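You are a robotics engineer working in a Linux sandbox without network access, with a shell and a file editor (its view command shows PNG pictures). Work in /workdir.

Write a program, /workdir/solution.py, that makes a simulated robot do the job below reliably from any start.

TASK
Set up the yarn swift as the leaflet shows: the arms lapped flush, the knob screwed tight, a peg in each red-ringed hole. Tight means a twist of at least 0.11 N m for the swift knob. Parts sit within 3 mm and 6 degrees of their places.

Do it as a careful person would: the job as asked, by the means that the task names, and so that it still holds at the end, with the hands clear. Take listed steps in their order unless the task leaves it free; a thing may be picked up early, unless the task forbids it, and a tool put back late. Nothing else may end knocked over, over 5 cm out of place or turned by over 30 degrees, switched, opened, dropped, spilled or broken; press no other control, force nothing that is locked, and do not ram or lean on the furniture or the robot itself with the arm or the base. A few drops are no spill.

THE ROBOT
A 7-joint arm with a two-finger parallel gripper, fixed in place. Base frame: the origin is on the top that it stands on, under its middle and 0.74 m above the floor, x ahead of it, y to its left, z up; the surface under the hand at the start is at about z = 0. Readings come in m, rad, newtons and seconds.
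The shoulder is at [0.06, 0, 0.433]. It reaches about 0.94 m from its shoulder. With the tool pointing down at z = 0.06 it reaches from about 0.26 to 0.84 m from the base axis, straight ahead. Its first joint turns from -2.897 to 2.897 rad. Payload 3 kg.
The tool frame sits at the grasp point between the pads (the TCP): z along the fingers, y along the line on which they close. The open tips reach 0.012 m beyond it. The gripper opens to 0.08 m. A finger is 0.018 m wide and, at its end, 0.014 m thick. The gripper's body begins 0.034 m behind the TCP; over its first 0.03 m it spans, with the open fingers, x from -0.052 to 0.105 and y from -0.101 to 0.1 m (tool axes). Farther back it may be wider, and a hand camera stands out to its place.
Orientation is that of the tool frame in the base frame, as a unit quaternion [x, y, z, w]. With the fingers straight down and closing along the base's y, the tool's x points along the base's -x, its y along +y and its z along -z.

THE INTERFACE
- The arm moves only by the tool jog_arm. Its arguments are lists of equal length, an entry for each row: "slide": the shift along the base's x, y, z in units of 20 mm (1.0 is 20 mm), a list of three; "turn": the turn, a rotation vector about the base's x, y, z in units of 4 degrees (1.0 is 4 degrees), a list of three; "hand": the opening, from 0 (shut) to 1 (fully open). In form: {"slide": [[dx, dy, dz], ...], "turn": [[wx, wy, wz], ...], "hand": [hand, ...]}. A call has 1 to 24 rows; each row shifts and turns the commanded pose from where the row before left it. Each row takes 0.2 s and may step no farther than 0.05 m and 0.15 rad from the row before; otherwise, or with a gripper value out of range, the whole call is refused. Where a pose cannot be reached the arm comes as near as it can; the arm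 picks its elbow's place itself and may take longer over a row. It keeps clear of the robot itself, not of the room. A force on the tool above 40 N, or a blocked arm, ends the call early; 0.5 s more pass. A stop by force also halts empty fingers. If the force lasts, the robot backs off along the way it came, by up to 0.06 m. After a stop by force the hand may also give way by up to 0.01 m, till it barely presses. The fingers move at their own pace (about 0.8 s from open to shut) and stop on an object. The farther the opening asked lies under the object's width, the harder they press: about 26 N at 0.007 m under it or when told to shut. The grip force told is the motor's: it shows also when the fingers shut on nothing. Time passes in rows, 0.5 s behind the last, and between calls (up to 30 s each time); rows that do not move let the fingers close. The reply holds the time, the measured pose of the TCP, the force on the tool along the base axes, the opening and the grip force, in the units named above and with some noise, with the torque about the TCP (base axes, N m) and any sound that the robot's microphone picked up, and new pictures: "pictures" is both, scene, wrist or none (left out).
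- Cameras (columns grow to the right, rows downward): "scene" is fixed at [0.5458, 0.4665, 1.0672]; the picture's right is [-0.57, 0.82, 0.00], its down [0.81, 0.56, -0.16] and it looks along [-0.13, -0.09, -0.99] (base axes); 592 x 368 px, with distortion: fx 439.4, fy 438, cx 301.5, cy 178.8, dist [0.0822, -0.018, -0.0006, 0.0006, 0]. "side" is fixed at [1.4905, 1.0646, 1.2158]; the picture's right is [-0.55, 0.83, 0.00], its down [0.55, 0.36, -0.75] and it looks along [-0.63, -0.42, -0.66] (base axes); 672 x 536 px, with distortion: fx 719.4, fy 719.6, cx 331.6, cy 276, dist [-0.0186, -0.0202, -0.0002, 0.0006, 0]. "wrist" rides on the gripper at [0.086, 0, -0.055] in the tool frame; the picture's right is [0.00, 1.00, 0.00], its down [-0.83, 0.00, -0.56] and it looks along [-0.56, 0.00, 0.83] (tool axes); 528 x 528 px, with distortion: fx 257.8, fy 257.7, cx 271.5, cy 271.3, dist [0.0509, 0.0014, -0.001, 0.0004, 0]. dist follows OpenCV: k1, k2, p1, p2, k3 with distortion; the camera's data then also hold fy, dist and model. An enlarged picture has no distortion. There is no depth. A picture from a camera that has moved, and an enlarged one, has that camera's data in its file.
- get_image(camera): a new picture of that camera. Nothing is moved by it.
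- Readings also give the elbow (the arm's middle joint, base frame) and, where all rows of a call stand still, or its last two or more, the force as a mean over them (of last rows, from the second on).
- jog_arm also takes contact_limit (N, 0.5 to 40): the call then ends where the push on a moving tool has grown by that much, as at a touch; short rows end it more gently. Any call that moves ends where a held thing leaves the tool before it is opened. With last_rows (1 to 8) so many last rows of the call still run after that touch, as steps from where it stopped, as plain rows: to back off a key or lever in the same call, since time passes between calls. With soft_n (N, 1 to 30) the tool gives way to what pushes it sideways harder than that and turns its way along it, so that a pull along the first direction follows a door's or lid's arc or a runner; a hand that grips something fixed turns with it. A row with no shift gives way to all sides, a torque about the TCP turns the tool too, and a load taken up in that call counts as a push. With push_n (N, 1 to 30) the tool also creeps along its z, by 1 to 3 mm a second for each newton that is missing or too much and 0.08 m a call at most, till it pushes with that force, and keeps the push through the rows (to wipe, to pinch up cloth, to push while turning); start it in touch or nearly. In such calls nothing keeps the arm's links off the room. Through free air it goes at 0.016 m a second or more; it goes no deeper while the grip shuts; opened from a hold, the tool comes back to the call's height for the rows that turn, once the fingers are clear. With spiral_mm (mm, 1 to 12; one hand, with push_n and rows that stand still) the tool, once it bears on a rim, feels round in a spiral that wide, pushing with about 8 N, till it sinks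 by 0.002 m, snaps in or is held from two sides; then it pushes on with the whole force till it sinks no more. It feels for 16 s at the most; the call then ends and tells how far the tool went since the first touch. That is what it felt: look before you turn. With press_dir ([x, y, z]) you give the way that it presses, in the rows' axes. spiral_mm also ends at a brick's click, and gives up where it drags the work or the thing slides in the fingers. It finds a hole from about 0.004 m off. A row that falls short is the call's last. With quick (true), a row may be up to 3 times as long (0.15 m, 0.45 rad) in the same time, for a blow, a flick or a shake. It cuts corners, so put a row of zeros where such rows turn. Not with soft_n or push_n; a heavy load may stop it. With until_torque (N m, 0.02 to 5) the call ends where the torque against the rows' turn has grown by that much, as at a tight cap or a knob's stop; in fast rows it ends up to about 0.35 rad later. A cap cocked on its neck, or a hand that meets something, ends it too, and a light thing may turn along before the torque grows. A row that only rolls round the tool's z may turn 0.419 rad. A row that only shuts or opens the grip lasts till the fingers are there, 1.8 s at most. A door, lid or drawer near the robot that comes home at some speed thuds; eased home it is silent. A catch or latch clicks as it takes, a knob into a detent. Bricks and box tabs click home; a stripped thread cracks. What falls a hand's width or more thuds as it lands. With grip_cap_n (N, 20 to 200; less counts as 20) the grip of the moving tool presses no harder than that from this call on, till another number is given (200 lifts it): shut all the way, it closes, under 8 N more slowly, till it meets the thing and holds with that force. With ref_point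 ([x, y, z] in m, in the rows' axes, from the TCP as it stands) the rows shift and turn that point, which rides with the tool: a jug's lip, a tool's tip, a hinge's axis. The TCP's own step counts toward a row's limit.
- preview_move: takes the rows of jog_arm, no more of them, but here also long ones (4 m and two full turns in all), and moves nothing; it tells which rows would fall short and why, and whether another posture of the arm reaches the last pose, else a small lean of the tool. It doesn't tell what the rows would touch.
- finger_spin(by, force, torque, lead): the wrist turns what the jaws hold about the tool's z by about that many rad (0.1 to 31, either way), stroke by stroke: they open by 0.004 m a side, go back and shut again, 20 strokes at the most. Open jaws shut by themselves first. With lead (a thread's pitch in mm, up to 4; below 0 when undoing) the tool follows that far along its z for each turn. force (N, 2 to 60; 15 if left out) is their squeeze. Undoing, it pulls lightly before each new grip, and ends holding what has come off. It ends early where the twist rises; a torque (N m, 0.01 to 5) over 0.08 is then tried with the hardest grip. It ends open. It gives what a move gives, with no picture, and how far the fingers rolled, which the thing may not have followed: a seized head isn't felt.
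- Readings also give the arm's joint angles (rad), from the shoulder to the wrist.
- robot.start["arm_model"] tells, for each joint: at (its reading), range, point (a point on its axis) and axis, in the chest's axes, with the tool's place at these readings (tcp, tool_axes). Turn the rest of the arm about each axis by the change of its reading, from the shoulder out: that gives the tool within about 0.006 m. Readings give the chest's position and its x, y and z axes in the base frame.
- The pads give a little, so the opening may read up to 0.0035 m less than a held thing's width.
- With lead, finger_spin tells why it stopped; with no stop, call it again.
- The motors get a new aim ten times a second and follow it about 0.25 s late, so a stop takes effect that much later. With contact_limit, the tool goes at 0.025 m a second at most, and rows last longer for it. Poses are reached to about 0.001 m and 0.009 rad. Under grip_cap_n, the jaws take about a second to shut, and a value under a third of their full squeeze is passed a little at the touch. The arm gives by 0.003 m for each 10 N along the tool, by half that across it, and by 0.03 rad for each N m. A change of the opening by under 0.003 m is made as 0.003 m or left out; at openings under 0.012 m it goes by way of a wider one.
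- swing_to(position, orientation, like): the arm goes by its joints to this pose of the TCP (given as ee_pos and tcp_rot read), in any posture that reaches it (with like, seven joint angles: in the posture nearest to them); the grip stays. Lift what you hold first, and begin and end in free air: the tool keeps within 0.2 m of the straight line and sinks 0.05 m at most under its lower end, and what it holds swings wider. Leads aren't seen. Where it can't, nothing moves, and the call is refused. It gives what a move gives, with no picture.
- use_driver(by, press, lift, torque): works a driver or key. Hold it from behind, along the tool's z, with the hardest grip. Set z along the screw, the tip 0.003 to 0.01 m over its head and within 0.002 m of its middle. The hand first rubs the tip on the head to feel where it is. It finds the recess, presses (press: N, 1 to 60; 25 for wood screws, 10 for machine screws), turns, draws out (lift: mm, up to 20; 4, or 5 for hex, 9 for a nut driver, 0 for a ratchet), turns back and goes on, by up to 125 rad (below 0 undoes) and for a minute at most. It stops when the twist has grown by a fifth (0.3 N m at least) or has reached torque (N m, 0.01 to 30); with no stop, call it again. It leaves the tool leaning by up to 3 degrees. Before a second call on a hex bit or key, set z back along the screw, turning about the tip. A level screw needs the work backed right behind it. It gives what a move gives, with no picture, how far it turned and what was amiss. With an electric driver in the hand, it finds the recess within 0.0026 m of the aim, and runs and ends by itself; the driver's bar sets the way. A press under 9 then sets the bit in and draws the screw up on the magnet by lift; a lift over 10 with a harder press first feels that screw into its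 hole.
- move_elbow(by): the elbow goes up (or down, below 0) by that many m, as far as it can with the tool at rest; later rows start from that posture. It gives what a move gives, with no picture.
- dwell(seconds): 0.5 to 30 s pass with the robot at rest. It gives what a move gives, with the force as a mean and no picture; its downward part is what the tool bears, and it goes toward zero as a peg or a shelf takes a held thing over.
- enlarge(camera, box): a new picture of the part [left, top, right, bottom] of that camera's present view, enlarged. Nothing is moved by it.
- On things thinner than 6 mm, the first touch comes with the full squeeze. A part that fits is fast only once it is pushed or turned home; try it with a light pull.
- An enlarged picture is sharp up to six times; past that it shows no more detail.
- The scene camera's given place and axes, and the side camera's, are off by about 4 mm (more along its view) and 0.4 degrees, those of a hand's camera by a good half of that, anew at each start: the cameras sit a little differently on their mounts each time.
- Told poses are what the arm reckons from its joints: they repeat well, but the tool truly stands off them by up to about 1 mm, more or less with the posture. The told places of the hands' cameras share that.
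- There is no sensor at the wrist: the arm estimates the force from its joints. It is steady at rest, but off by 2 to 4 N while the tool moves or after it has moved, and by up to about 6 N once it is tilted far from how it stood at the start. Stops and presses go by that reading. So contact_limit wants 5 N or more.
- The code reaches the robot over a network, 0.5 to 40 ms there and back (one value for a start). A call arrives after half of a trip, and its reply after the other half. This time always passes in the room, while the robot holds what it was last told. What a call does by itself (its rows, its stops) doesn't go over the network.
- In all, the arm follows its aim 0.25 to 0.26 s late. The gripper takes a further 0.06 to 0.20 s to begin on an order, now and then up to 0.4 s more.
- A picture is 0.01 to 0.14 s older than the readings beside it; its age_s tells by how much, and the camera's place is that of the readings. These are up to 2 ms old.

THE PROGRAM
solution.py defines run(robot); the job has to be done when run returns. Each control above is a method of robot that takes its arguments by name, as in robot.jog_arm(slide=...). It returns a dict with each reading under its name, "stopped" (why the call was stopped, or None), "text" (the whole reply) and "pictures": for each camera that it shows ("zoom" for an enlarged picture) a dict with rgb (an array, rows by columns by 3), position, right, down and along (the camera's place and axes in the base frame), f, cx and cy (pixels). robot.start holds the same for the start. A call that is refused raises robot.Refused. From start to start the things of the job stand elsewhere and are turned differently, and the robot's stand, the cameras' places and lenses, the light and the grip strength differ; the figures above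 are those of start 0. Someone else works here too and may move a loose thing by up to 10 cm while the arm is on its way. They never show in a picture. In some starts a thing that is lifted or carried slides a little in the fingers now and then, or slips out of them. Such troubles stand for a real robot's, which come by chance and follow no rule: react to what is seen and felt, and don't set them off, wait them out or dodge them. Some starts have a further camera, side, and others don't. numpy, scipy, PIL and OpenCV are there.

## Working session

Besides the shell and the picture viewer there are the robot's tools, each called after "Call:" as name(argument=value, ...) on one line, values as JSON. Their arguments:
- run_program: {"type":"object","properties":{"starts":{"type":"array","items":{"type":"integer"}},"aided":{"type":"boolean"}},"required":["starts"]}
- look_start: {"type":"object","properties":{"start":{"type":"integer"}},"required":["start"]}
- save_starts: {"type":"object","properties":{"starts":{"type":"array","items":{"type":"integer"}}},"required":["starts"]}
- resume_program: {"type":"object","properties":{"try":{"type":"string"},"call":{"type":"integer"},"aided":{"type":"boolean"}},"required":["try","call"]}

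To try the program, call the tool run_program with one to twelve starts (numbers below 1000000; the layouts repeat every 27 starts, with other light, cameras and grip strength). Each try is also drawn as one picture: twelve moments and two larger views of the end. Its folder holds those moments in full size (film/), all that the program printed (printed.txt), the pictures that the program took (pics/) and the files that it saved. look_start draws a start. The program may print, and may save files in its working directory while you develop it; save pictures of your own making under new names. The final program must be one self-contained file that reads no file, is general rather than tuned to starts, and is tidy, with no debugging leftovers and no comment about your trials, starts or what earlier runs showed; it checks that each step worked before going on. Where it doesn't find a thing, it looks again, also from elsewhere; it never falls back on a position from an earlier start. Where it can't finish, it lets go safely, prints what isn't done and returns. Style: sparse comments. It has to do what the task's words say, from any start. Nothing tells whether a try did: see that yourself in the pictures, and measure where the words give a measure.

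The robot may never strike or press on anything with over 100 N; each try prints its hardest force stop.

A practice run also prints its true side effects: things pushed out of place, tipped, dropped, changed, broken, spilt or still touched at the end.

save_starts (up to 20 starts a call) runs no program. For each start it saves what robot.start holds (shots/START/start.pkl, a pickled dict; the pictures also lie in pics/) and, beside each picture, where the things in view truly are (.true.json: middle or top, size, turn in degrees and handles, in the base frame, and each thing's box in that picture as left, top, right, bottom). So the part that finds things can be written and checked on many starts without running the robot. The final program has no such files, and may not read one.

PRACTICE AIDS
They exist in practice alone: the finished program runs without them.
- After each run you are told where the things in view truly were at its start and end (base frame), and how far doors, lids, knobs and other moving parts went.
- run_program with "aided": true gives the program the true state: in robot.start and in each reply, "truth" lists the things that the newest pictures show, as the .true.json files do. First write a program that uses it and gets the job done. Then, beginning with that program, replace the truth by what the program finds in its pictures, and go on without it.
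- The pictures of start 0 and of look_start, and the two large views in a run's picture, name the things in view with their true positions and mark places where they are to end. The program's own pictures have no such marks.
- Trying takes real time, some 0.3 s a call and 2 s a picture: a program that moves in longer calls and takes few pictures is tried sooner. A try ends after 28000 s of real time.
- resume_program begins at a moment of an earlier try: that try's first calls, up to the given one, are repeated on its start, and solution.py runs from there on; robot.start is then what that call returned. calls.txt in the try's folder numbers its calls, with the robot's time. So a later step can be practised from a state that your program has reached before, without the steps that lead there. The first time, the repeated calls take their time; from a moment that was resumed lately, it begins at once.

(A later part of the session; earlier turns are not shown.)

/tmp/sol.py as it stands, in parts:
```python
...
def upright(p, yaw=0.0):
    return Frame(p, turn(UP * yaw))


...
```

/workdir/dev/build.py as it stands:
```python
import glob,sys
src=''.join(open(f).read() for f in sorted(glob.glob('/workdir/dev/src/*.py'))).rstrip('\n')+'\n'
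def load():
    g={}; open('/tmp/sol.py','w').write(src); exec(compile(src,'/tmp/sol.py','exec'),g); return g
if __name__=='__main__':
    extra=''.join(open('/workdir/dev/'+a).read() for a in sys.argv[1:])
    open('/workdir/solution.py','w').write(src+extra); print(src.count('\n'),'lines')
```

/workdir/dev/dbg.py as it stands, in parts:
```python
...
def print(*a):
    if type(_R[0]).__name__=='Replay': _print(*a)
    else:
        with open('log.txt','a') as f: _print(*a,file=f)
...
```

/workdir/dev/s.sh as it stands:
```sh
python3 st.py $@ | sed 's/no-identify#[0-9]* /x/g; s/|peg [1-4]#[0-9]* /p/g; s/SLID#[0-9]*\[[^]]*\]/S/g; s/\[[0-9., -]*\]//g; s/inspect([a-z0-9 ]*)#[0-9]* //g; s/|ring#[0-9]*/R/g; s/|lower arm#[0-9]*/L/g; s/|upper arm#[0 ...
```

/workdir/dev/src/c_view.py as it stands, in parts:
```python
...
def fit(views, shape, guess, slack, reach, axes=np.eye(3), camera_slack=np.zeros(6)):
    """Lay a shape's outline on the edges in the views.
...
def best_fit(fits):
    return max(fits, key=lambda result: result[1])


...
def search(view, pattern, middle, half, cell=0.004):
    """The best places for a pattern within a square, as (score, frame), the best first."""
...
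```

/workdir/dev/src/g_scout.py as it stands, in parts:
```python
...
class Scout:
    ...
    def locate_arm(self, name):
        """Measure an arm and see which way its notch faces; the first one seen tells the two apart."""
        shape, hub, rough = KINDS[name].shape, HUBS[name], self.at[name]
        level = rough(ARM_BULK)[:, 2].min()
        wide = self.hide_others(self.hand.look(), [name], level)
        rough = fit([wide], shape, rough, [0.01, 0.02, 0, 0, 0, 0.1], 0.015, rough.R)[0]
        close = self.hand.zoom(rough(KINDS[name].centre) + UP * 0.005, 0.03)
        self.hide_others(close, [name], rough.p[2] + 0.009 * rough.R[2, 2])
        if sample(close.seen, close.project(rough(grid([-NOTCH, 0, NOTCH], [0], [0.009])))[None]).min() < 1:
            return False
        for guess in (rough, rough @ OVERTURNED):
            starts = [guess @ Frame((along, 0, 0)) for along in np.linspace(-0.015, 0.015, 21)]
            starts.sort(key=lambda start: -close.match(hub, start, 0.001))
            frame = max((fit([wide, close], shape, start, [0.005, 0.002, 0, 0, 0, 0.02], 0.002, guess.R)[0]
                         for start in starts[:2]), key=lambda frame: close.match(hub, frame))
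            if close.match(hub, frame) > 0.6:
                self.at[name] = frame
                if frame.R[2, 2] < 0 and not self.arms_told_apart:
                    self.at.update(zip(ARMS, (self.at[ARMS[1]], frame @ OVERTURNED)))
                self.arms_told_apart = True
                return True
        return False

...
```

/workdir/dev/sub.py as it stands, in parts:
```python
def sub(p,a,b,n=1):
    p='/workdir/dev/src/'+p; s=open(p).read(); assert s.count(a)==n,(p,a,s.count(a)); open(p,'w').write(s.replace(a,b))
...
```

Call:
run_program(starts=[216,219,147,148,149,150,151,152,153,154,155,156], aided=true)

```text
start 216: the program ran to its end; ended at 716 s after 398 calls; force stops 0; side effects: none; picture: runs/050_start216/film.png
truly, at the start (base frame, m): swift foot middle [0.271, 0.42, 0.041], turned -177.0 degrees; thrust ring middle [0.298, 0.211, 0.005], turned 130.0 degrees; swift arm middle [0.558, 0.277, 0.009], turned 110.0 degrees; swift arm middle [0.715, 0.339, 0.009], turned -76.0 degrees; yarn peg middle [0.207, 0.3, 0.057], turned 180.0 degrees; yarn peg middle [0.162, 0.3, 0.057], turned 180.0 degrees; yarn peg middle [0.117, 0.3, 0.057], turned 180.0 degrees; yarn peg middle [0.072, 0.3, 0.057], turned 180.0 degrees; swift knob middle [0.075, 0.481, 0.014], turned 54.0 degrees; leaflet middle [0.459, -0.046, 0.133], turned -179.0 degrees
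truly, at the end (base frame, m): swift foot middle [0.185, 0.437, 0.041], turned -178.0 degrees; thrust ring middle [0.185, 0.437, 0.045], turned 139.0 degrees; swift arm middle [0.184, 0.436, 0.058], turned 29.0 degrees; swift arm middle [0.185, 0.436, 0.058], turned -61.0 degrees; yarn peg middle [0.062, 0.367, 0.1], turned -170.0 degrees; yarn peg middle [0.306, 0.505, 0.1], turned -169.0 degrees; yarn peg middle [0.253, 0.314, 0.1], turned -49.0 degrees; yarn peg middle [0.116, 0.558, 0.1], turned -121.0 degrees; swift knob middle [0.185, 0.437, 0.082], turned 104.0 degrees; lantern cane middle [-0.12, 0.455, 0.047], turned 180.0 degrees; lantern cane middle [-0.12, 0.417, 0.047], turned 180.0 degrees; lantern cane middle [-0.12, 0.379, 0.047], turned 180.0 degrees; lantern cane middle [-0.12, 0.341, 0.047], turned 180.0 degrees

start 219: the program ran to its end; ended at 636 s after 344 calls; force stops 0; side effects: none; picture: runs/050_start219/film.png
truly, at the start (base frame, m): swift foot middle [0.484, 0.024, 0.041], turned 153.0 degrees; thrust ring middle [0.696, 0.033, 0.005], turned -50.0 degrees; swift arm middle [0.36, -0.183, 0.009], turned -31.0 degrees; swift arm middle [0.225, -0.25, 0.009], turned 140.0 degrees; yarn peg middle [0.631, 0.136, 0.057], turned 45.0 degrees; yarn peg middle [0.663, 0.168, 0.057], turned 45.0 degrees; yarn peg middle [0.695, 0.2, 0.057], turned 45.0 degrees; yarn peg middle [0.726, 0.232, 0.057], turned 45.0 degrees; swift knob middle [0.689, -0.063, 0.014], turned 159.0 degrees
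truly, at the end (base frame, m): swift foot middle [0.484, 0.023, 0.041], turned 151.0 degrees; thrust ring middle [0.485, 0.023, 0.045], turned -43.0 degrees; swift arm middle [0.484, 0.023, 0.058], turned -25.0 degrees; swift arm middle [0.484, 0.023, 0.058], turned -115.0 degrees; yarn peg middle [0.611, -0.035, 0.1], turned -17.0 degrees; yarn peg middle [0.357, 0.082, 0.1], turned 161.0 degrees; yarn peg middle [0.425, -0.104, 0.1], turned 50.0 degrees; yarn peg middle [0.543, 0.15, 0.1], turned 61.0 degrees; swift knob middle [0.484, 0.023, 0.082], turned 154.0 degrees

start 147: the program ran to its end; ended at 619 s after 345 calls; force stops 0; side effects: none; picture: runs/050_start147/film.png
truly, at the start (base frame, m): swift foot middle [0.597, -0.101, 0.041], turned 39.0 degrees; thrust ring middle [0.472, 0.121, 0.005], turned 31.0 degrees; swift arm middle [0.387, -0.144, 0.009], turned 112.0 degrees; swift arm middle [0.227, -0.277, 0.009], turned 149.0 degrees; yarn peg middle [0.631, 0.136, 0.057], turned 45.0 degrees; yarn peg middle [0.663, 0.168, 0.057], turned 45.0 degrees; yarn peg middle [0.695, 0.2, 0.057], turned 45.0 degrees; yarn peg middle [0.726, 0.232, 0.057], turned 45.0 degrees; swift knob middle [0.776, 0.096, 0.014], turned -151.0 degrees; leaflet middle [0.309, 0.248, 0.133], turned 56.0 degrees
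truly, at the end (base frame, m): swift foot middle [0.596, -0.101, 0.041], turned 39.0 degrees; thrust ring middle [0.596, -0.101, 0.045], turned 20.0 degrees; swift arm middle [0.596, -0.101, 0.058], turned 112.0 degrees; swift arm middle [0.596, -0.101, 0.058], turned -158.0 degrees; yarn peg middle [0.648, -0.231, 0.1], turned 118.0 degrees; yarn peg middle [0.544, 0.029, 0.1], turned 106.0 degrees; yarn peg middle [0.726, -0.049, 0.1], turned 17.0 degrees; yarn peg middle [0.466, -0.153, 0.1], turned 46.0 degrees; swift knob middle [0.596, -0.101, 0.082], turned -156.0 degrees

start 148: the program ran to its end; ended at 711 s after 398 calls; force stops 0; side effects: none; picture: runs/050_start148/film.png
truly, at the start (base frame, m): swift foot middle [0.439, -0.394, 0.041], turned 131.0 degrees; thrust ring middle [0.282, -0.1, 0.005], turned -110.0 degrees; swift arm middle [0.38, -0.657, 0.009], turned -16.0 degrees; swift arm middle [0.273, -0.797, 0.009], turned -176.0 degrees; yarn peg middle [0.35, -0.257, 0.057], turned 90.0 degrees; yarn peg middle [0.35, -0.212, 0.057], turned 90.0 degrees; yarn peg middle [0.35, -0.167, 0.057], turned 90.0 degrees; yarn peg middle [0.35, -0.122, 0.057], turned 90.0 degrees; swift knob middle [0.469, -0.091, 0.014], turned -160.0 degrees; lantern cane middle [0.391, 0.07, 0.047], turned 90.0 degrees; lantern cane middle [0.429, 0.07, 0.047], turned 90.0 degrees; lantern cane middle [0.353, 0.07, 0.047], turned 90.0 degrees; lantern cane middle [0.467, 0.07, 0.047], turned 90.0 degrees; lantern cane middle [0.315, 0.07, 0.047], turned 90.0 degrees; lantern cane middle [0.505, 0.07, 0.047], turned 90.0 degrees
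truly, at the end (base frame, m): swift foot middle [0.439, -0.393, 0.041], turned 131.0 degrees; thrust ring middle [0.438, -0.393, 0.045], turned -96.0 degrees; swift arm middle [0.438, -0.393, 0.058], turned -105.0 degrees; swift arm middle [0.439, -0.393, 0.058], turned 165.0 degrees; yarn peg middle [0.403, -0.529, 0.1], turned 77.0 degrees; yarn peg middle [0.474, -0.258, 0.1], turned 76.0 degrees; yarn peg middle [0.574, -0.429, 0.1], turned 166.0 degrees; yarn peg middle [0.303, -0.358, 0.1], turned 96.0 degrees; swift knob middle [0.439, -0.393, 0.082], turned -177.0 degrees; leaflet middle [0.054, -0.455, 0.133], turned 90.0 degrees

start 149: the program ran to its end; ended at 626 s after 348 calls; force stops 0; side effects: none; picture: runs/050_start149/film.png
truly, at the start (base frame, m): swift foot middle [0.268, 0.365, 0.041], turned -158.0 degrees; thrust ring middle [0.409, 0.386, 0.005], turned 68.0 degrees; swift arm middle [0.297, 0.171, 0.009], turned -171.0 degrees; swift arm middle [0.317, 0.042, 0.009], turned -174.0 degrees; yarn peg middle [0.3, 0.593, 0.057], turned 90.0 degrees; yarn peg middle [0.3, 0.638, 0.057], turned 90.0 degrees; yarn peg middle [0.3, 0.683, 0.057], turned 90.0 degrees; yarn peg middle [0.3, 0.728, 0.057], turned 90.0 degrees; swift knob middle [0.411, 0.654, 0.014], turned -90.0 degrees; leaflet middle [0.033, 0.456, 0.133], turned 89.0 degrees
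truly, at the end (base frame, m): swift foot middle [0.268, 0.364, 0.041], turned -161.0 degrees; thrust ring middle [0.268, 0.364, 0.045], turned 75.0 degrees; swift arm middle [0.267, 0.363, 0.058], turned -145.0 degrees; swift arm middle [0.268, 0.363, 0.058], turned -55.0 degrees; yarn peg middle [0.153, 0.282, 0.1], turned -143.0 degrees; yarn peg middle [0.382, 0.444, 0.1], turned 35.0 degrees; yarn peg middle [0.349, 0.249, 0.1], turned 125.0 degrees; yarn peg middle [0.187, 0.478, 0.1], turned 95.0 degrees; swift knob middle [0.268, 0.364, 0.082], turned -85.0 degrees; leaflet middle [0.032, 0.456, 0.133], turned 89.0 degrees

start 150: the program ran to its end; ended at 674 s after 372 calls; force stops 0; side effects: none; picture: runs/050_start150/film.png
truly, at the start (base frame, m): swift foot middle [0.392, 0.361, 0.041], turned -127.0 degrees; thrust ring middle [0.242, 0.419, 0.005], turned 38.0 degrees; swift arm middle [0.644, 0.345, 0.009], turned 109.0 degrees; swift arm middle [0.803, 0.275, 0.009], turned -77.0 degrees; yarn peg middle [0.207, 0.3, 0.057], turned -180.0 degrees; yarn peg middle [0.162, 0.3, 0.057], turned -180.0 degrees; yarn peg middle [0.117, 0.3, 0.057], turned -180.0 degrees; yarn peg middle [0.072, 0.3, 0.057], turned -180.0 degrees; swift knob middle [0.112, 0.382, 0.014], turned -92.0 degrees; leaflet middle [0.457, 0.048, 0.133], turned 180.0 degrees
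truly, at the end (base frame, m): swift foot middle [0.392, 0.361, 0.041], turned -127.0 degrees; thrust ring middle [0.393, 0.361, 0.045], turned 38.0 degrees; swift arm middle [0.393, 0.361, 0.058], turned 53.0 degrees; swift arm middle [0.393, 0.361, 0.058], turned -37.0 degrees; yarn peg middle [0.308, 0.249, 0.1], turned -126.0 degrees; yarn peg middle [0.477, 0.473, 0.1], turned -156.0 degrees; yarn peg middle [0.505, 0.277, 0.1], turned 99.0 degrees; yarn peg middle [0.28, 0.445, 0.1], turned -146.0 degrees; swift knob middle [0.392, 0.361, 0.082], turned -127.0 degrees

start 151: the program ran to its end; ended at 685 s after 370 calls; force stops 0; side effects: none; picture: runs/050_start151/film.png
truly, at the start (base frame, m): swift foot middle [0.538, -0.082, 0.041], turned -157.0 degrees; thrust ring middle [0.51, 0.091, 0.005], turned 142.0 degrees; swift arm middle [0.739, -0.226, 0.009], turned -152.0 degrees; swift arm middle [0.774, -0.386, 0.009], turned -129.0 degrees; yarn peg middle [0.43, 0.065, 0.057], turned 135.0 degrees; yarn peg middle [0.398, 0.097, 0.057], turned 135.0 degrees; yarn peg middle [0.366, 0.129, 0.057], turned 135.0 degrees; yarn peg middle [0.334, 0.161, 0.057], turned 135.0 degrees; swift knob middle [0.371, -0.014, 0.014], turned 42.0 degrees; leaflet middle [0.378, -0.318, 0.133], turned 140.0 degrees
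truly, at the end (base frame, m): swift foot middle [0.537, -0.082, 0.041], turned -157.0 degrees; thrust ring middle [0.538, -0.082, 0.045], turned 121.0 degrees; swift arm middle [0.538, -0.082, 0.058], turned -173.0 degrees; swift arm middle [0.538, -0.082, 0.058], turned -83.0 degrees; yarn peg middle [0.399, -0.1, 0.1], turned -179.0 degrees; yarn peg middle [0.677, -0.065, 0.1], turned -167.0 degrees; yarn peg middle [0.555, -0.221, 0.1], turned 92.0 degrees; yarn peg middle [0.52, 0.057, 0.1], turned 132.0 degrees; swift knob middle [0.537, -0.082, 0.082], turned 49.0 degrees

start 152: the program ran to its end; ended at 714 s after 414 calls; force stops 0; side effects: none; picture: runs/050_start152/film.png
truly, at the start (base frame, m): 
truly, at the end (base frame, m): swift foot middle [0.631, -0.003, 0.041], turned -138.0 degrees; thrust ring middle [0.631, -0.002, 0.045], turned 125.0 degrees; swift arm middle [0.63, -0.003, 0.058], turned -158.0 degrees; swift arm middle [0.631, -0.003, 0.058], turned -68.0 degrees; yarn peg middle [0.501, -0.056, 0.1], turned 29.0 degrees; yarn peg middle [0.76, 0.051, 0.1], turned 28.0 degrees; yarn peg middle [0.684, -0.132, 0.1], turned 108.0 degrees; yarn peg middle [0.578, 0.127, 0.1], turned 137.0 degrees; swift knob middle [0.631, -0.003, 0.082], turned 173.0 degrees

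start 153: the program ran to its end; ended at 709 s after 385 calls; force stops 0; side effects: none; picture: runs/050_start153/film.png
truly, at the start (base frame, m): swift foot middle [0.443, 0.384, 0.041], turned -130.0 degrees; thrust ring middle [0.39, 0.195, 0.005], turned -73.0 degrees; swift arm middle [0.675, 0.342, 0.009], turned -73.0 degrees; swift arm middle [0.815, 0.263, 0.009], turned -86.0 degrees; yarn peg middle [0.207, 0.3, 0.057], turned -180.0 degrees; yarn peg middle [0.162, 0.3, 0.057], turned -180.0 degrees; yarn peg middle [0.117, 0.3, 0.057], turned -180.0 degrees; yarn peg middle [0.072, 0.3, 0.057], turned -180.0 degrees; swift knob middle [0.258, 0.391, 0.014], turned 79.0 degrees; lantern cane middle [-0.12, 0.455, 0.047], turned -180.0 degrees; lantern cane middle [-0.12, 0.417, 0.047], turned -180.0 degrees; lantern cane middle [-0.12, 0.379, 0.047], turned -180.0 degrees; lantern cane middle [-0.12, 0.341, 0.047], turned -180.0 degrees; lantern cane middle [-0.12, 0.303, 0.047], turned -180.0 degrees; lantern cane middle [-0.12, 0.265, 0.047], turned -180.0 degrees; lantern ring middle [-0.25, 0.42, 0.007], turned -180.0 degrees
truly, at the end (base frame, m): swift foot middle [0.443, 0.384, 0.041], turned -130.0 degrees; thrust ring middle [0.443, 0.384, 0.045], turned -73.0 degrees; swift arm middle [0.443, 0.384, 0.058], turned -128.0 degrees; swift arm middle [0.443, 0.384, 0.058], turned -37.0 degrees; yarn peg middle [0.358, 0.273, 0.1], turned -126.0 degrees; yarn peg middle [0.528, 0.495, 0.1], turned -157.0 degrees; yarn peg middle [0.555, 0.299, 0.1], turned 101.0 degrees; yarn peg middle [0.331, 0.468, 0.1], turned 35.0 degrees; swift knob middle [0.443, 0.384, 0.082], turned 72.0 degrees

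start 154: the program ran to its end; ended at 690 s after 374 calls; force stops 0; side effects: none; picture: runs/050_start154/film.png
truly, at the start (base frame, m): swift foot middle [0.704, -0.095, 0.041], turned 127.0 degrees; thrust ring middle [0.606, 0.046, 0.005], turned -9.0 degrees; swift arm middle [0.695, -0.307, 0.009], turned -139.0 degrees; swift arm middle [0.822, -0.325, 0.009], turned -135.0 degrees; yarn peg middle [0.43, 0.065, 0.057], turned 135.0 degrees; yarn peg middle [0.398, 0.097, 0.057], turned 135.0 degrees; yarn peg middle [0.366, 0.129, 0.057], turned 135.0 degrees; yarn peg middle [0.334, 0.161, 0.057], turned 135.0 degrees; swift knob middle [0.489, -0.019, 0.014], turned 172.0 degrees; leaflet middle [0.334, -0.201, 0.133], turned 119.0 degrees
truly, at the end (base frame, m): swift foot middle [0.704, -0.094, 0.041], turned 124.0 degrees; thrust ring middle [0.705, -0.095, 0.045], turned -10.0 degrees; swift arm middle [0.703, -0.094, 0.058], turned -160.0 degrees; swift arm middle [0.704, -0.094, 0.058], turned -70.0 degrees; yarn peg middle [0.572, -0.143, 0.1], turned -164.0 degrees; yarn peg middle [0.835, -0.045, 0.1], turned 26.0 degrees; yarn peg middle [0.752, -0.226, 0.1], turned 104.0 degrees; yarn peg middle [0.655, 0.037, 0.1], turned 135.0 degrees; swift knob middle [0.704, -0.094, 0.082], turned 165.0 degrees

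start 155: the program ran to its end; ended at 636 s after 352 calls; force stops 0; side effects: none; picture: runs/050_start155/film.png
truly, at the start (base frame, m): swift foot middle [0.488, 0.227, 0.041], turned -176.0 degrees; thrust ring middle [0.497, 0.414, 0.005], turned -175.0 degrees; swift arm middle [0.298, 0.307, 0.009], turned 80.0 degrees; swift arm middle [0.316, -0.024, 0.009], turned -158.0 degrees; yarn peg middle [0.35, 0.543, 0.057], turned 90.0 degrees; yarn peg middle [0.35, 0.588, 0.057], turned 90.0 degrees; yarn peg middle [0.35, 0.633, 0.057], turned 90.0 degrees; yarn peg middle [0.35, 0.678, 0.057], turned 90.0 degrees; swift knob middle [0.473, 0.69, 0.014], turned -160.0 degrees; leaflet middle [0.089, 0.377, 0.133], turned 103.0 degrees
truly, at the end (base frame, m): swift foot middle [0.488, 0.227, 0.041], turned -176.0 degrees; thrust ring middle [0.489, 0.227, 0.045], turned -175.0 degrees; swift arm middle [0.489, 0.226, 0.058], turned 157.0 degrees; swift arm middle [0.488, 0.226, 0.058], turned -112.0 degrees; yarn peg middle [0.617, 0.172, 0.1], turned 158.0 degrees; yarn peg middle [0.359, 0.281, 0.1], turned 158.0 degrees; yarn peg middle [0.542, 0.356, 0.1], turned 68.0 degrees; yarn peg middle [0.435, 0.097, 0.1], turned 86.0 degrees; swift knob middle [0.488, 0.227, 0.082], turned 178.0 degrees

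start 156: the program ran to its end; ended at 638 s after 355 calls; force stops 0; side effects: none; picture: runs/050_start156/film.png
truly, at the start (base frame, m): swift foot middle [0.469, -0.064, 0.041], turned -78.0 degrees; thrust ring middle [0.385, 0.188, 0.005], turned 23.0 degrees; swift arm middle [0.654, -0.189, 0.009], turned 33.0 degrees; swift arm middle [0.747, -0.37, 0.009], turned -141.0 degrees; yarn peg middle [0.359, 0.065, 0.057], turned 135.0 degrees; yarn peg middle [0.327, 0.097, 0.057], turned 135.0 degrees; yarn peg middle [0.295, 0.129, 0.057], turned 135.0 degrees; yarn peg middle [0.263, 0.161, 0.057], turned 135.0 degrees; swift knob middle [0.273, -0.031, 0.014], turned -99.0 degrees
truly, at the end (base frame, m): swift foot middle [0.469, -0.064, 0.041], turned -78.0 degrees; thrust ring middle [0.469, -0.064, 0.045], turned -16.0 degrees; swift arm middle [0.469, -0.064, 0.058], turned 8.0 degrees; swift arm middle [0.469, -0.064, 0.058], turned -82.0 degrees; yarn peg middle [0.33, -0.083, 0.1], turned -167.0 degrees; yarn peg middle [0.608, -0.045, 0.1], turned 173.0 degrees; yarn peg middle [0.488, -0.203, 0.1], turned 83.0 degrees; yarn peg middle [0.45, 0.075, 0.1], turned 53.0 degrees; swift knob middle [0.469, -0.064, 0.082], turned -92.0 degrees
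```

```bash
cd /workdir/dev; sh s.sh 050; cat > q.py <<'E'
import glob,re,collections,numpy as np
Q=collections.defaultdict(list)
for d in sorted(glob.glob('/workdir/runs/0*_start*')):
    r=d.split('/')[-1]
    if int(r[:3])<39: continue
    try: T=open(d+'/log.txt').read().split('\n')
    except Exception: continue
    for l in T:
        m=re.search(r"(locate|measure_foot|measure_cross|leave|measure_held|calibrate|take_bearings)\[(.*?)\] #(\d+) -> (\w*).* q\[(.*?)\]",l)
        if m and m[5]:
            q=[float(x) for x in m[5].split(',')]
            k=m[1]+' '+re.sub(r" \d|'|, .*",'',m[2])
            Q[k].append((max(q) if m[1]!='leave' else q[0],f'{r[:3]}_{r[9:]}#{m[3]}',m[4]))
for k,v in Q.items():
    v.sort(); a=np.array([x[0] for x in v if x[2]!='False'])
    print(k,len(v),'false',sum(x[2]=='False' for x in v),'pct',np.percentile(a,[1,5,50]).round(2),' '.join(f'{x[0]}:{x[1]}' for x in [x for x in v if x[2]!='False'][:4]))
E
python3 q.py
```

```text
050_start147 R L U K ppppcalls 345
050_start148 find(rack)#9 R L U spin_cross()#141 drag(upper arm)#141 K MOVED(swift knob)#206 no-locate#208 find(knob)#210 ppppcalls 398
050_start149 R L S U S K ppppcalls 348
050_start150 R L U spin_cross()#138 drag(upper arm)#138 K ppppcalls 372
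050_start151 R L U spin_cross()#136 drag(upper arm)#136 K ppppcalls 370
050_start152 find(upper arm)#49 R L U K MOVED(swift knob)#209 no-locate#211 find(knob)#213 S ppppcalls 414
050_start153 R L U spin_cross()#134 drag(upper arm)#134 K ppppcalls 385
050_start154 R L U spin_cross()#132 drag(upper arm)#132 K ppppcalls 374
050_start155 R L U K S ppppcalls 352
050_start156 R L U K ppS w ppcalls 355
050_start216 MOVED(swift foot)#19 MOVED(swift foot)#20 find(foot)#42 R K put_down()#135 L U K ppppcalls 398
050_start219 R L S U S K no-locate#178 S ppppcalls 344
calibrate  62 false 0 pct [0.86 0.89 0.95] 0.84:046_128#34 0.87:040_123#41 0.89:040_112#77 0.89:045_128#33
take_bearings  57 false 0 pct [0.84 0.87 0.92] 0.81:050_149#46 0.86:046_128#42 0.87:039_110#46 0.87:045_127#51
locate ring 141 false 2 pct [0.77 0.87 0.96] 0.63:046_141#157 0.74:046_141#119 0.81:046_141#154 0.84:039_110#54
measure_held  604 false 0 pct [0.7  0.83 0.95] 0.63:040_118#227 0.65:040_118#278 0.66:040_118#258 0.68:040_118#288
measure_foot  272 false 0 pct [0.75 0.85 1.  ] 0.63:046_146#197 0.73:040_117#198 0.74:040_119#202 0.76:040_114#220
leave  406 false 0 pct [0.72 0.82 0.97] 0.62:039_110#79 0.63:046_140#391 0.64:040_113#77 0.69:046_142#82
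locate lower arm 215 false 1 pct [0.85 0.88 0.98] 0.83:046_139#83 0.84:040_123#89 0.85:040_116#92 0.85:045_134#144
locate upper arm 177 false 2 pct [0.25 0.85 0.99] 0.24:039_106#147 0.24:050_153#148 0.25:050_148#157 0.26:040_112#248
measure_cross lower arm 191 false 2 pct [0.73 0.89 0.98] 0.71:045_132#161 0.73:049_219#195 0.73:050_219#157 0.77:040_119#382
locate knob 189 false 19 pct [0.75 0.88 0.98] 0.59:045_125#298 0.6:045_125#301 0.82:050_152#239 0.83:050_216#130
locate peg 460 false 1 pct [0.76 0.84 0.92] 0.62:040_119#364 0.65:040_119#361 0.73:045_130#319 0.74:040_119#320
measure_cross upper arm 115 false 0 pct [0.95 0.97 0.99] 0.95:039_105#418 0.95:046_143#368 0.96:040_114#358 0.96:046_142#360
```

```bash
cd /workdir/dev; grep -n -A8 "drag\[" ../runs/050_start153/log.txt | cut -c1-230; S=400 python3 rp.py 050_start153 148 >/dev/null 2>&1; ls -la ../view/r.png
```

```text
52:  > drag['upper arm'] #134 t180.1
53-   #140 t206.0 jog_arm [0.821, 0.2664, 0.0326] F [1.7, 0.7, 0.9] op 0.0 stopped in row 6: the force on the tool changed by as much as was asked; the commanded pos []  
54-   > inspect['upper arm'] #143 t213.6
55-    locate['upper arm'] #148 -> True [755. 297.   0.] y93.1 t[0. 0.] truth [0.755, 0.296, 0.009] y-93.0 t180 q[0.19, 0.24, 0.24] pose [0.755  0.298  0.1692 0.5258 0.0019] q3 0.028
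56-  plan upper arm 1.8 [0.7532 0.33   0.0143 1.6253 0.    ] cpu 0.7
57-  locate['upper arm'] #155 -> True [754.7 296.5   0. ] y87.3 t[0. 0.] truth [0.755, 0.296, 0.009] y-93.0 t180 q[0.99, 0.99, 0.99] pose [ 0.7536  0.3302  0.1045  1.6273 -0.004 ] q3 0.0
58-  locate['upper arm'] #159 -> True [754.9 296.3   0. ] y87.3 t[0. 0.] truth [0.755, 0.296, 0.009] y-93.0 t180 q[0.99, 0.98, 0.98] pose [0.7564 0.3295 0.0438 1.5241 0.0001] q3 -0.01
59- > insert[] #164 t240.3
60-  measure_held[] #172 -> True [32.3  0.2 15.6] up [0.1 0. ] q[0.97] pose [0.4162 0.4039 0.1305 2.4861 0.0019] q3 0.031
-rw-r--r-- 1 agent agent 355189 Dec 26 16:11 ../view/r.png
```

View /workdir/view/r.png

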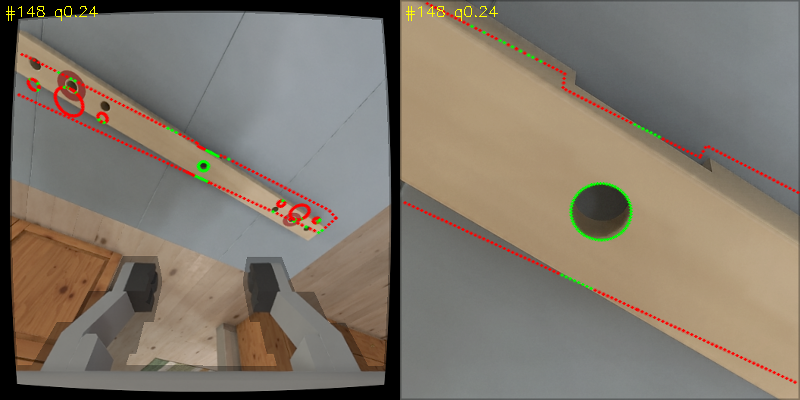

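```bash
cd /workdir/dev; cat > p.py <<'E'
from sub import *
sub('g_scout.py','''        rough = fit([wide], shape, rough, [0.01, 0.02, 0, 0, 0, 0.1], 0.015, rough.R)[0]
''','''        rough = best_fit(fit([wide], shape, rough @ upright((0, 0, 0), yaw), [0.01, 0.02, 0, 0, 0, 0.1], 0.015, rough.R)
                         for yaw in (0, 0.1, -0.1, 0.2, -0.2))[0]
''')
E
python3 p.py; for r in 050_start153:148 050_start148:157 050_start150:160; do python3 rp.py ${r%:*} ${r#*:} 2>&1 | grep "locate\['.*arm" | cut -c1-170; done
```

```text
  locate['lower arm'] #86 -> True [674.2 342.2   0. ] y106.7 t[0. 0.] truth [0.675, 0.342, 0.009] y-73.0 t0 q[0.95, 0.75, 0.32, 0.17, 0.19, 0.81, 0.43] pose [ 0.6754  0.3
  locate['lower arm'] #94 -> True [674.  342.6   0. ] y106.7 t[0. 0.] truth [0.675, 0.342, 0.009] y-73.0 t0 q[0.99, 0.99, 0.99, 0.99, 0.99, 0.99, 0.57] pose [0.6643 0.374
  locate['lower arm'] #98 -> True [674.2 342.4   0. ] y106.7 t[0. 0.] truth [0.675, 0.342, 0.009] y-73.0 t0 q[0.99, 0.99, 0.99, 0.99, 0.99, 0.99, 0.53] pose [ 0.665   0.3
   locate['upper arm'] #134 -> True [814.6 263.6   0. ] y94.1 t[0. 0.] truth [0.815, 0.263, 0.009] y-86.0 t180 q[0.95, 0.95, 0.23, 0.2, 0.17, 0.95, 0.95] pose [ 0.8126  0
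    locate['upper arm'] #148 -> True [754.7 297.    0. ] y87.3 t[0. 0.] truth [0.755, 0.296, 0.009] y-93.0 t180 q[0.19, 0.15, 0.93, 0.1, 0.93, 0.86, 0.86] pose [0.755  0.
  locate['lower arm'] #96 -> True [ 380.9 -657.1    0. ] y164.1 t[0. 0.] truth [0.38, -0.657, 0.009] y-16.0 t0 q[1.0, 1.0, 1.0, 0.28, 0.31, 0.98, 0.98] pose [ 0.3745 -0.6
  locate['lower arm'] #100 -> True [ 380.5 -656.9    0. ] y164.1 t[0. 0.] truth [0.38, -0.657, 0.009] y-16.0 t0 q[0.93, 0.93, 0.93, 0.93, 0.93, 0.94, 0.55] pose [ 0.413  
  locate['lower arm'] #104 -> True [ 380.3 -657.2    0. ] y164.1 t[0. 0.] truth [0.38, -0.657, 0.009] y-16.0 t0 q[1.0, 1.0, 1.0, 1.0, 1.0, 0.96, 0.96] pose [ 0.4118 -0.66
   locate['upper arm'] #141 -> True [ 273.5 -796.8    0. ] y4.3 t[0. 0.] truth [0.273, -0.797, 0.009] y-176.0 t180 q[0.86, 0.86, 0.37, 0.21, 0.15, 0.82, 0.82] pose [ 0.26
    locate['upper arm'] #157 -> True [ 272.7 -725.9    0. ] y-5.5 t[0. 0.] truth [0.272, -0.726, 0.009] y174.0 t180 q[0.2, 0.14, 0.93, 0.09, 0.93, 0.84, 0.84] pose [ 0.27
  locate['lower arm'] #88 -> True [643.9 344.3   0. ] y108.9 t[0. 0.] truth [0.644, 0.345, 0.009] y109.0 t0 q[0.88, 0.32, 0.89, 0.15, 0.15, 0.78, 0.44] pose [0.6421 0.342
  locate['lower arm'] #97 -> True [643.6 344.9   0. ] y108.9 t[0. 0.] truth [0.644, 0.345, 0.009] y109.0 t0 q[0.98, 0.98, 0.98, 0.98, 0.98, 0.89, 0.5] pose [ 0.6331  0.37
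  locate['lower arm'] #101 -> True [643.9 345.3   0. ] y108.9 t[0. 0.] truth [0.644, 0.345, 0.009] y109.0 t0 q[0.91, 0.91, 0.91, 0.91, 0.91, 0.87, 0.87] pose [0.6331 0.37
   locate['upper arm'] #138 -> True [802.8 274.9   0. ] y102.8 t[0. 0.] truth [0.803, 0.275, 0.009] y-77.0 t180 q[0.97, 0.96, 0.97, 0.1, 0.18, 0.9, 0.9] pose [0.8031 0.26
    locate['upper arm'] #154 -> True [770.5 273.8   0. ] y102.6 t[0. 0.] truth [0.771, 0.275, 0.009] y-77.0 t180 q[0.93, 0.93, 0.93, 0.19, 0.13, 0.85, 0.84] pose [ 0.7685
```

```bash
cd /workdir/dev; python3 build.py dbg.py
```

```text
1779 lines
```

Call:
run_program(starts=[157,158,159,160,161,162,163,164,165,166,167,168], aided=true)

```text
start 157: the program ran to its end; ended at 656 s after 365 calls; force stops 0; side effects: none; picture: runs/051_start157/film.png
truly, at the start (base frame, m): swift foot middle [0.333, 0.249, 0.041], turned 135.0 degrees; thrust ring middle [0.502, 0.28, 0.005], turned 70.0 degrees; swift arm middle [0.652, 0.311, 0.009], turned -112.0 degrees; swift arm middle [0.787, 0.279, 0.009], turned -89.0 degrees; yarn peg middle [0.207, 0.3, 0.057], turned 180.0 degrees; yarn peg middle [0.162, 0.3, 0.057], turned 180.0 degrees; yarn peg middle [0.117, 0.3, 0.057], turned 180.0 degrees; yarn peg middle [0.072, 0.3, 0.057], turned 180.0 degrees; swift knob middle [0.383, 0.4, 0.014], turned -58.0 degrees
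truly, at the end (base frame, m): swift foot middle [0.332, 0.248, 0.041], turned 133.0 degrees; thrust ring middle [0.333, 0.248, 0.045], turned 66.0 degrees; swift arm middle [0.332, 0.248, 0.058], turned -137.0 degrees; swift arm middle [0.333, 0.248, 0.058], turned -47.0 degrees; yarn peg middle [0.23, 0.152, 0.1], turned -152.0 degrees; yarn peg middle [0.435, 0.344, 0.1], turned -156.0 degrees; yarn peg middle [0.428, 0.146, 0.1], turned 92.0 degrees; yarn peg middle [0.236, 0.35, 0.1], turned -117.0 degrees; swift knob middle [0.332, 0.248, 0.082], turned -66.0 degrees

start 158: the program ran to its end; ended at 684 s after 389 calls; force stops 0; side effects: none; picture: runs/051_start158/film.png
truly, at the start (base frame, m): swift foot middle [0.234, 0.457, 0.041], turned 90.0 degrees; thrust ring middle [0.382, 0.328, 0.005], turned -92.0 degrees; swift arm middle [0.3, 0.184, 0.009], turned -162.0 degrees; swift arm middle [0.334, -0.02, 0.009], turned 174.0 degrees; yarn peg middle [0.3, 0.593, 0.057], turned 90.0 degrees; yarn peg middle [0.3, 0.638, 0.057], turned 90.0 degrees; yarn peg middle [0.3, 0.683, 0.057], turned 90.0 degrees; yarn peg middle [0.3, 0.728, 0.057], turned 90.0 degrees; swift knob middle [0.488, 0.718, 0.014], turned -78.0 degrees; leaflet middle [-0.033, 0.434, 0.133], turned 91.0 degrees
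truly, at the end (base frame, m): swift foot middle [0.265, 0.388, 0.041], turned 86.0 degrees; thrust ring middle [0.265, 0.387, 0.045], turned -95.0 degrees; swift arm middle [0.265, 0.387, 0.058], turned -152.0 degrees; swift arm middle [0.265, 0.387, 0.058], turned -62.0 degrees; yarn peg middle [0.141, 0.321, 0.1], turned 29.0 degrees; yarn peg middle [0.388, 0.453, 0.1], turned 29.0 degrees; yarn peg middle [0.33, 0.264, 0.1], turned 118.0 degrees; yarn peg middle [0.199, 0.511, 0.1], turned 88.0 degrees; swift knob middle [0.265, 0.388, 0.082], turned -119.0 degrees; leaflet middle [-0.033, 0.434, 0.133], turned 91.0 degrees

start 159: the program ran to its end; ended at 628 s after 348 calls; force stops 0; side effects: none; picture: runs/051_start159/film.png
truly, at the start (base frame, m): swift foot middle [0.279, -0.339, 0.041], turned 37.0 degrees; thrust ring middle [0.652, -0.427, 0.005], turned 91.0 degrees; swift arm middle [0.109, -0.31, 0.009], turned -96.0 degrees; swift arm middle [-0.01, -0.342, 0.009], turned 101.0 degrees; yarn peg middle [0.592, -0.3, 0.057], turned 0.0 degrees; yarn peg middle [0.637, -0.3, 0.057], turned 0.0 degrees; yarn peg middle [0.682, -0.3, 0.057], turned 0.0 degrees; yarn peg middle [0.727, -0.3, 0.057], turned 0.0 degrees; swift knob middle [0.724, -0.441, 0.014], turned -59.0 degrees; leaflet middle [0.384, -0.029, 0.133], turned 0.0 degrees; potted geranium middle [0.51, 0.35, 0.11], turned -90.0 degrees
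truly, at the end (base frame, m): swift foot middle [0.279, -0.339, 0.041], turned 37.0 degrees; thrust ring middle [0.279, -0.339, 0.045], turned 91.0 degrees; swift arm middle [0.278, -0.339, 0.058], turned -105.0 degrees; swift arm middle [0.278, -0.339, 0.058], turned 165.0 degrees; yarn peg middle [0.242, -0.474, 0.1], turned 75.0 degrees; yarn peg middle [0.314, -0.204, 0.1], turned 75.0 degrees; yarn peg middle [0.414, -0.375, 0.1], turned -15.0 degrees; yarn peg middle [0.143, -0.303, 0.1], turned 4.0 degrees; swift knob middle [0.279, -0.339, 0.082], turned -80.0 degrees

start 160: the program ran to its end; ended at 730 s after 393 calls; force stops 0; side effects: none; picture: runs/051_start160/film.png
truly, at the start (base frame, m): swift foot middle [0.414, -0.136, 0.041], turned 90.0 degrees; thrust ring middle [0.604, -0.005, 0.005], turned -81.0 degrees; swift arm middle [0.653, -0.276, 0.009], turned -113.0 degrees; swift arm middle [0.769, -0.375, 0.009], turned -127.0 degrees; yarn peg middle [0.324, 0.03, 0.057], turned 135.0 degrees; yarn peg middle [0.292, 0.062, 0.057], turned 135.0 degrees; yarn peg middle [0.26, 0.094, 0.057], turned 135.0 degrees; yarn peg middle [0.228, 0.125, 0.057], turned 135.0 degrees; swift knob middle [0.307, 0.257, 0.014], turned 62.0 degrees; lantern cane middle [0.202, 0.371, 0.047], turned 135.0 degrees; lantern cane middle [0.175, 0.344, 0.047], turned 135.0 degrees; lantern cane middle [0.148, 0.317, 0.047], turned 135.0 degrees; lantern cane middle [0.121, 0.291, 0.047], turned 135.0 degrees; lantern cane middle [0.094, 0.264, 0.047], turned 135.0 degrees; lantern ring middle [0.085, 0.438, 0.007], turned 135.0 degrees; knurled nut middle [0.014, 0.311, 0.009], turned 135.0 degrees
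truly, at the end (base frame, m): swift foot middle [0.414, -0.136, 0.041], turned 88.0 degrees; thrust ring middle [0.414, -0.136, 0.045], turned -72.0 degrees; swift arm middle [0.414, -0.136, 0.058], turned -1.0 degrees; swift arm middle [0.414, -0.136, 0.058], turned -91.0 degrees; yarn peg middle [0.274, -0.134, 0.1], turned 173.0 degrees; yarn peg middle [0.554, -0.139, 0.1], turned 173.0 degrees; yarn peg middle [0.411, -0.276, 0.1], turned 85.0 degrees; yarn peg middle [0.417, 0.004, 0.1], turned -156.0 degrees; swift knob middle [0.414, -0.136, 0.082], turned 72.0 degrees

start 161: the program ran to its end; ended at 631 s after 341 calls; force stops 0; side effects: none; picture: runs/051_start161/film.png
truly, at the start (base frame, m): swift foot middle [0.44, 0.355, 0.041], turned -153.0 degrees; thrust ring middle [0.573, 0.451, 0.005], turned 5.0 degrees; swift arm middle [0.377, 0.151, 0.009], turned 2.0 degrees; swift arm middle [0.32, 0.012, 0.009], turned 169.0 degrees; yarn peg middle [0.35, 0.543, 0.057], turned 90.0 degrees; yarn peg middle [0.35, 0.588, 0.057], turned 90.0 degrees; yarn peg middle [0.35, 0.633, 0.057], turned 90.0 degrees; yarn peg middle [0.35, 0.678, 0.057], turned 90.0 degrees; swift knob middle [0.471, 0.535, 0.014], turned 166.0 degrees
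truly, at the end (base frame, m): swift foot middle [0.442, 0.352, 0.041], turned -156.0 degrees; thrust ring middle [0.442, 0.352, 0.045], turned 2.0 degrees; swift arm middle [0.442, 0.352, 0.058], turned -40.0 degrees; swift arm middle [0.442, 0.352, 0.058], turned -130.0 degrees; yarn peg middle [0.55, 0.262, 0.1], turned 141.0 degrees; yarn peg middle [0.334, 0.442, 0.1], turned 140.0 degrees; yarn peg middle [0.353, 0.244, 0.1], turned 92.0 degrees; yarn peg middle [0.532, 0.46, 0.1], turned 50.0 degrees; swift knob middle [0.442, 0.352, 0.082], turned 177.0 degrees; leaflet middle [0.137, 0.441, 0.133], turned 105.0 degrees

start 162: the program ran to its end; ended at 620 s after 339 calls; force stops 0; side effects: none; picture: runs/051_start162/film.png
truly, at the start (base frame, m): swift foot middle [0.271, 0.42, 0.041], turned -177.0 degrees; thrust ring middle [0.298, 0.211, 0.005], turned 130.0 degrees; swift arm middle [0.558, 0.277, 0.009], turned 110.0 degrees; swift arm middle [0.714, 0.339, 0.009], turned -76.0 degrees; yarn peg middle [0.207, 0.3, 0.057], turned -180.0 degrees; yarn peg middle [0.162, 0.3, 0.057], turned -180.0 degrees; yarn peg middle [0.117, 0.3, 0.057], turned -180.0 degrees; yarn peg middle [0.072, 0.3, 0.057], turned -180.0 degrees; swift knob middle [0.075, 0.481, 0.014], turned 54.0 degrees; leaflet middle [0.459, -0.046, 0.133], turned -179.0 degrees
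truly, at the end (base frame, m): swift foot middle [0.271, 0.42, 0.041], turned -177.0 degrees; thrust ring middle [0.271, 0.42, 0.045], turned 158.0 degrees; swift arm middle [0.271, 0.42, 0.058], turned 15.0 degrees; swift arm middle [0.271, 0.419, 0.058], turned -75.0 degrees; yarn peg middle [0.136, 0.384, 0.1], turned -177.0 degrees; yarn peg middle [0.407, 0.455, 0.1], turned -136.0 degrees; yarn peg middle [0.307, 0.284, 0.1], turned 63.0 degrees; yarn peg middle [0.236, 0.555, 0.1], turned -165.0 degrees; swift knob middle [0.271, 0.42, 0.082], turned 19.0 degrees

start 163: the program ran to its end; ended at 633 s after 352 calls; force stops 0; side effects: none; picture: runs/051_start163/film.png
truly, at the start (base frame, m): swift foot middle [0.563, 0.069, 0.041], turned -87.0 degrees; thrust ring middle [0.653, 0.329, 0.005], turned 136.0 degrees; swift arm middle [0.346, -0.088, 0.009], turned 123.0 degrees; swift arm middle [0.265, -0.192, 0.009], turned 147.0 degrees; yarn peg middle [0.631, 0.207, 0.057], turned 45.0 degrees; yarn peg middle [0.663, 0.239, 0.057], turned 45.0 degrees; yarn peg middle [0.695, 0.271, 0.057], turned 45.0 degrees; yarn peg middle [0.726, 0.303, 0.057], turned 45.0 degrees; swift knob middle [0.717, 0.17, 0.014], turned 177.0 degrees; leaflet middle [0.294, 0.321, 0.133], turned 46.0 degrees
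truly, at the end (base frame, m): swift foot middle [0.563, 0.069, 0.041], turned -88.0 degrees; thrust ring middle [0.563, 0.069, 0.045], turned 145.0 degrees; swift arm middle [0.563, 0.069, 0.058], turned 172.0 degrees; swift arm middle [0.563, 0.069, 0.058], turned 82.0 degrees; yarn peg middle [0.544, -0.07, 0.1], turned -53.0 degrees; yarn peg middle [0.582, 0.208, 0.1], turned 89.0 degrees; yarn peg middle [0.424, 0.088, 0.1], turned -2.0 degrees; yarn peg middle [0.701, 0.05, 0.1], turned -1.0 degrees; swift knob middle [0.563, 0.069, 0.082], turned 180.0 degrees

start 164: the program ran to its end; ended at 678 s after 362 calls; force stops 0; side effects: none; picture: runs/051_start164/film.png
truly, at the start (base frame, m): swift foot middle [0.645, 0.045, 0.041], turned 77.0 degrees; thrust ring middle [0.469, -0.149, 0.005], turned 157.0 degrees; swift arm middle [0.691, -0.206, 0.009], turned 28.0 degrees; swift arm middle [0.778, -0.385, 0.009], turned -114.0 degrees; yarn peg middle [0.43, 0.065, 0.057], turned 135.0 degrees; yarn peg middle [0.398, 0.097, 0.057], turned 135.0 degrees; yarn peg middle [0.366, 0.129, 0.057], turned 135.0 degrees; yarn peg middle [0.334, 0.161, 0.057], turned 135.0 degrees; swift knob middle [0.492, -0.037, 0.014], turned -125.0 degrees; leaflet middle [0.364, -0.328, 0.133], turned 137.0 degrees; potted geranium middle [0.028, -0.453, 0.11], turned 45.0 degrees
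truly, at the end (base frame, m): swift foot middle [0.645, 0.045, 0.041], turned 76.0 degrees; thrust ring middle [0.645, 0.045, 0.045], turned 146.0 degrees; swift arm middle [0.645, 0.045, 0.058], turned 59.0 degrees; swift arm middle [0.645, 0.045, 0.058], turned -31.0 degrees; yarn peg middle [0.573, -0.076, 0.1], turned 66.0 degrees; yarn peg middle [0.717, 0.165, 0.1], turned 66.0 degrees; yarn peg middle [0.765, -0.027, 0.1], turned 154.0 degrees; yarn peg middle [0.525, 0.116, 0.1], turned 134.0 degrees; swift knob middle [0.645, 0.045, 0.082], turned -136.0 degrees

start 165: the program ran to its end; ended at 647 s after 346 calls; force stops 0; side effects: none; picture: runs/051_start165/film.png
truly, at the start (base frame, m): swift foot middle [0.484, 0.024, 0.041], turned 153.0 degrees; thrust ring middle [0.696, 0.033, 0.005], turned -50.0 degrees; swift arm middle [0.36, -0.183, 0.009], turned -31.0 degrees; swift arm middle [0.225, -0.25, 0.009], turned 140.0 degrees; yarn peg middle [0.631, 0.136, 0.057], turned 45.0 degrees; yarn peg middle [0.663, 0.168, 0.057], turned 45.0 degrees; yarn peg middle [0.695, 0.2, 0.057], turned 45.0 degrees; yarn peg middle [0.726, 0.232, 0.057], turned 45.0 degrees; swift knob middle [0.689, -0.063, 0.014], turned 159.0 degrees; leaflet middle [0.323, 0.266, 0.133], turned 56.0 degrees
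truly, at the end (base frame, m): swift foot middle [0.484, 0.024, 0.041], turned 152.0 degrees; thrust ring middle [0.485, 0.024, 0.045], turned -50.0 degrees; swift arm middle [0.484, 0.023, 0.058], turned 7.0 degrees; swift arm middle [0.484, 0.024, 0.058], turned 97.0 degrees; yarn peg middle [0.345, 0.006, 0.1], turned -164.0 degrees; yarn peg middle [0.623, 0.041, 0.1], turned 3.0 degrees; yarn peg middle [0.467, 0.163, 0.1], turned 41.0 degrees; yarn peg middle [0.501, -0.115, 0.1], turned 102.0 degrees; swift knob middle [0.484, 0.024, 0.082], turned 156.0 degrees; leaflet middle [0.323, 0.266, 0.133], turned 56.0 degrees

start 166: the program ran to its end; ended at 693 s after 370 calls; force stops 0; side effects: none; picture: runs/051_start166/film.png
truly, at the start (base frame, m): swift foot middle [0.359, 0.358, 0.041], turned -89.0 degrees; thrust ring middle [0.347, 0.195, 0.005], turned -3.0 degrees; swift arm middle [0.63, 0.323, 0.009], turned 63.0 degrees; swift arm middle [0.818, 0.332, 0.009], turned -83.0 degrees; yarn peg middle [0.207, 0.3, 0.057], turned -180.0 degrees; yarn peg middle [0.162, 0.3, 0.057], turned -180.0 degrees; yarn peg middle [0.117, 0.3, 0.057], turned -180.0 degrees; yarn peg middle [0.072, 0.3, 0.057], turned -180.0 degrees; swift knob middle [0.406, 0.501, 0.014], turned -88.0 degrees; leaflet middle [0.46, 0.021, 0.133], turned -180.0 degrees
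truly, at the end (base frame, m): swift foot middle [0.359, 0.358, 0.041], turned -94.0 degrees; thrust ring middle [0.359, 0.358, 0.045], turned 23.0 degrees; swift arm middle [0.359, 0.358, 0.058], turned 42.0 degrees; swift arm middle [0.359, 0.358, 0.058], turned -48.0 degrees; yarn peg middle [0.255, 0.263, 0.1], turned -136.0 degrees; yarn peg middle [0.462, 0.452, 0.1], turned -156.0 degrees; yarn peg middle [0.453, 0.254, 0.1], turned 91.0 degrees; yarn peg middle [0.264, 0.461, 0.1], turned -120.0 degrees; swift knob middle [0.359, 0.358, 0.082], turned -96.0 degrees

start 167: the program ran to its end; ended at 679 s after 377 calls; force stops 0; side effects: none; picture: runs/051_start167/film.png
truly, at the start (base frame, m): 
truly, at the end (base frame, m): swift foot middle [0.456, 0.257, 0.041], turned -51.0 degrees; thrust ring middle [0.456, 0.256, 0.045], turned -174.0 degrees; swift arm middle [0.456, 0.256, 0.058], turned -135.0 degrees; swift arm middle [0.456, 0.256, 0.058], turned -45.0 degrees; yarn peg middle [0.357, 0.157, 0.1], turned -135.0 degrees; yarn peg middle [0.555, 0.355, 0.1], turned -164.0 degrees; yarn peg middle [0.555, 0.157, 0.1], turned -88.0 degrees; yarn peg middle [0.357, 0.355, 0.1], turned -153.0 degrees; swift knob middle [0.456, 0.257, 0.082], turned 148.0 degrees; leaflet middle [0.442, 0.025, 0.133], turned 176.0 degrees

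start 168: the program ran to its end; ended at 633 s after 351 calls; force stops 0; side effects: none; picture: runs/051_start168/film.png
truly, at the start (base frame, m): swift foot middle [0.564, 0.127, 0.041], turned -172.0 degrees; thrust ring middle [0.735, 0.036, 0.005], turned -151.0 degrees; swift arm middle [0.657, -0.177, 0.009], turned 80.0 degrees; swift arm middle [0.742, -0.364, 0.009], turned -146.0 degrees; yarn peg middle [0.43, 0.065, 0.057], turned 135.0 degrees; yarn peg middle [0.398, 0.097, 0.057], turned 135.0 degrees; yarn peg middle [0.366, 0.129, 0.057], turned 135.0 degrees; yarn peg middle [0.334, 0.161, 0.057], turned 135.0 degrees; swift knob middle [0.504, -0.079, 0.014], turned 176.0 degrees; leaflet middle [0.359, -0.323, 0.133], turned 133.0 degrees
truly, at the end (base frame, m): swift foot middle [0.563, 0.127, 0.041], turned -173.0 degrees; thrust ring middle [0.563, 0.127, 0.045], turned -162.0 degrees; swift arm middle [0.562, 0.127, 0.058], turned 53.0 degrees; swift arm middle [0.563, 0.127, 0.058], turned -38.0 degrees; yarn peg middle [0.477, 0.016, 0.1], turned -135.0 degrees; yarn peg middle [0.647, 0.238, 0.1], turned -134.0 degrees; yarn peg middle [0.674, 0.041, 0.1], turned 137.0 degrees; yarn peg middle [0.452, 0.213, 0.1], turned 137.0 degrees; swift knob middle [0.563, 0.127, 0.082], turned 180.0 degrees; lantern cane middle [0.281, 0.38, 0.047], turned 135.0 degrees; lantern cane middle [0.308, 0.407, 0.047], turned 135.0 degrees; lantern cane middle [0.254, 0.353, 0.047], turned 135.0 degrees; lantern cane middle [0.227, 0.326, 0.047], turned 135.0 degrees
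```

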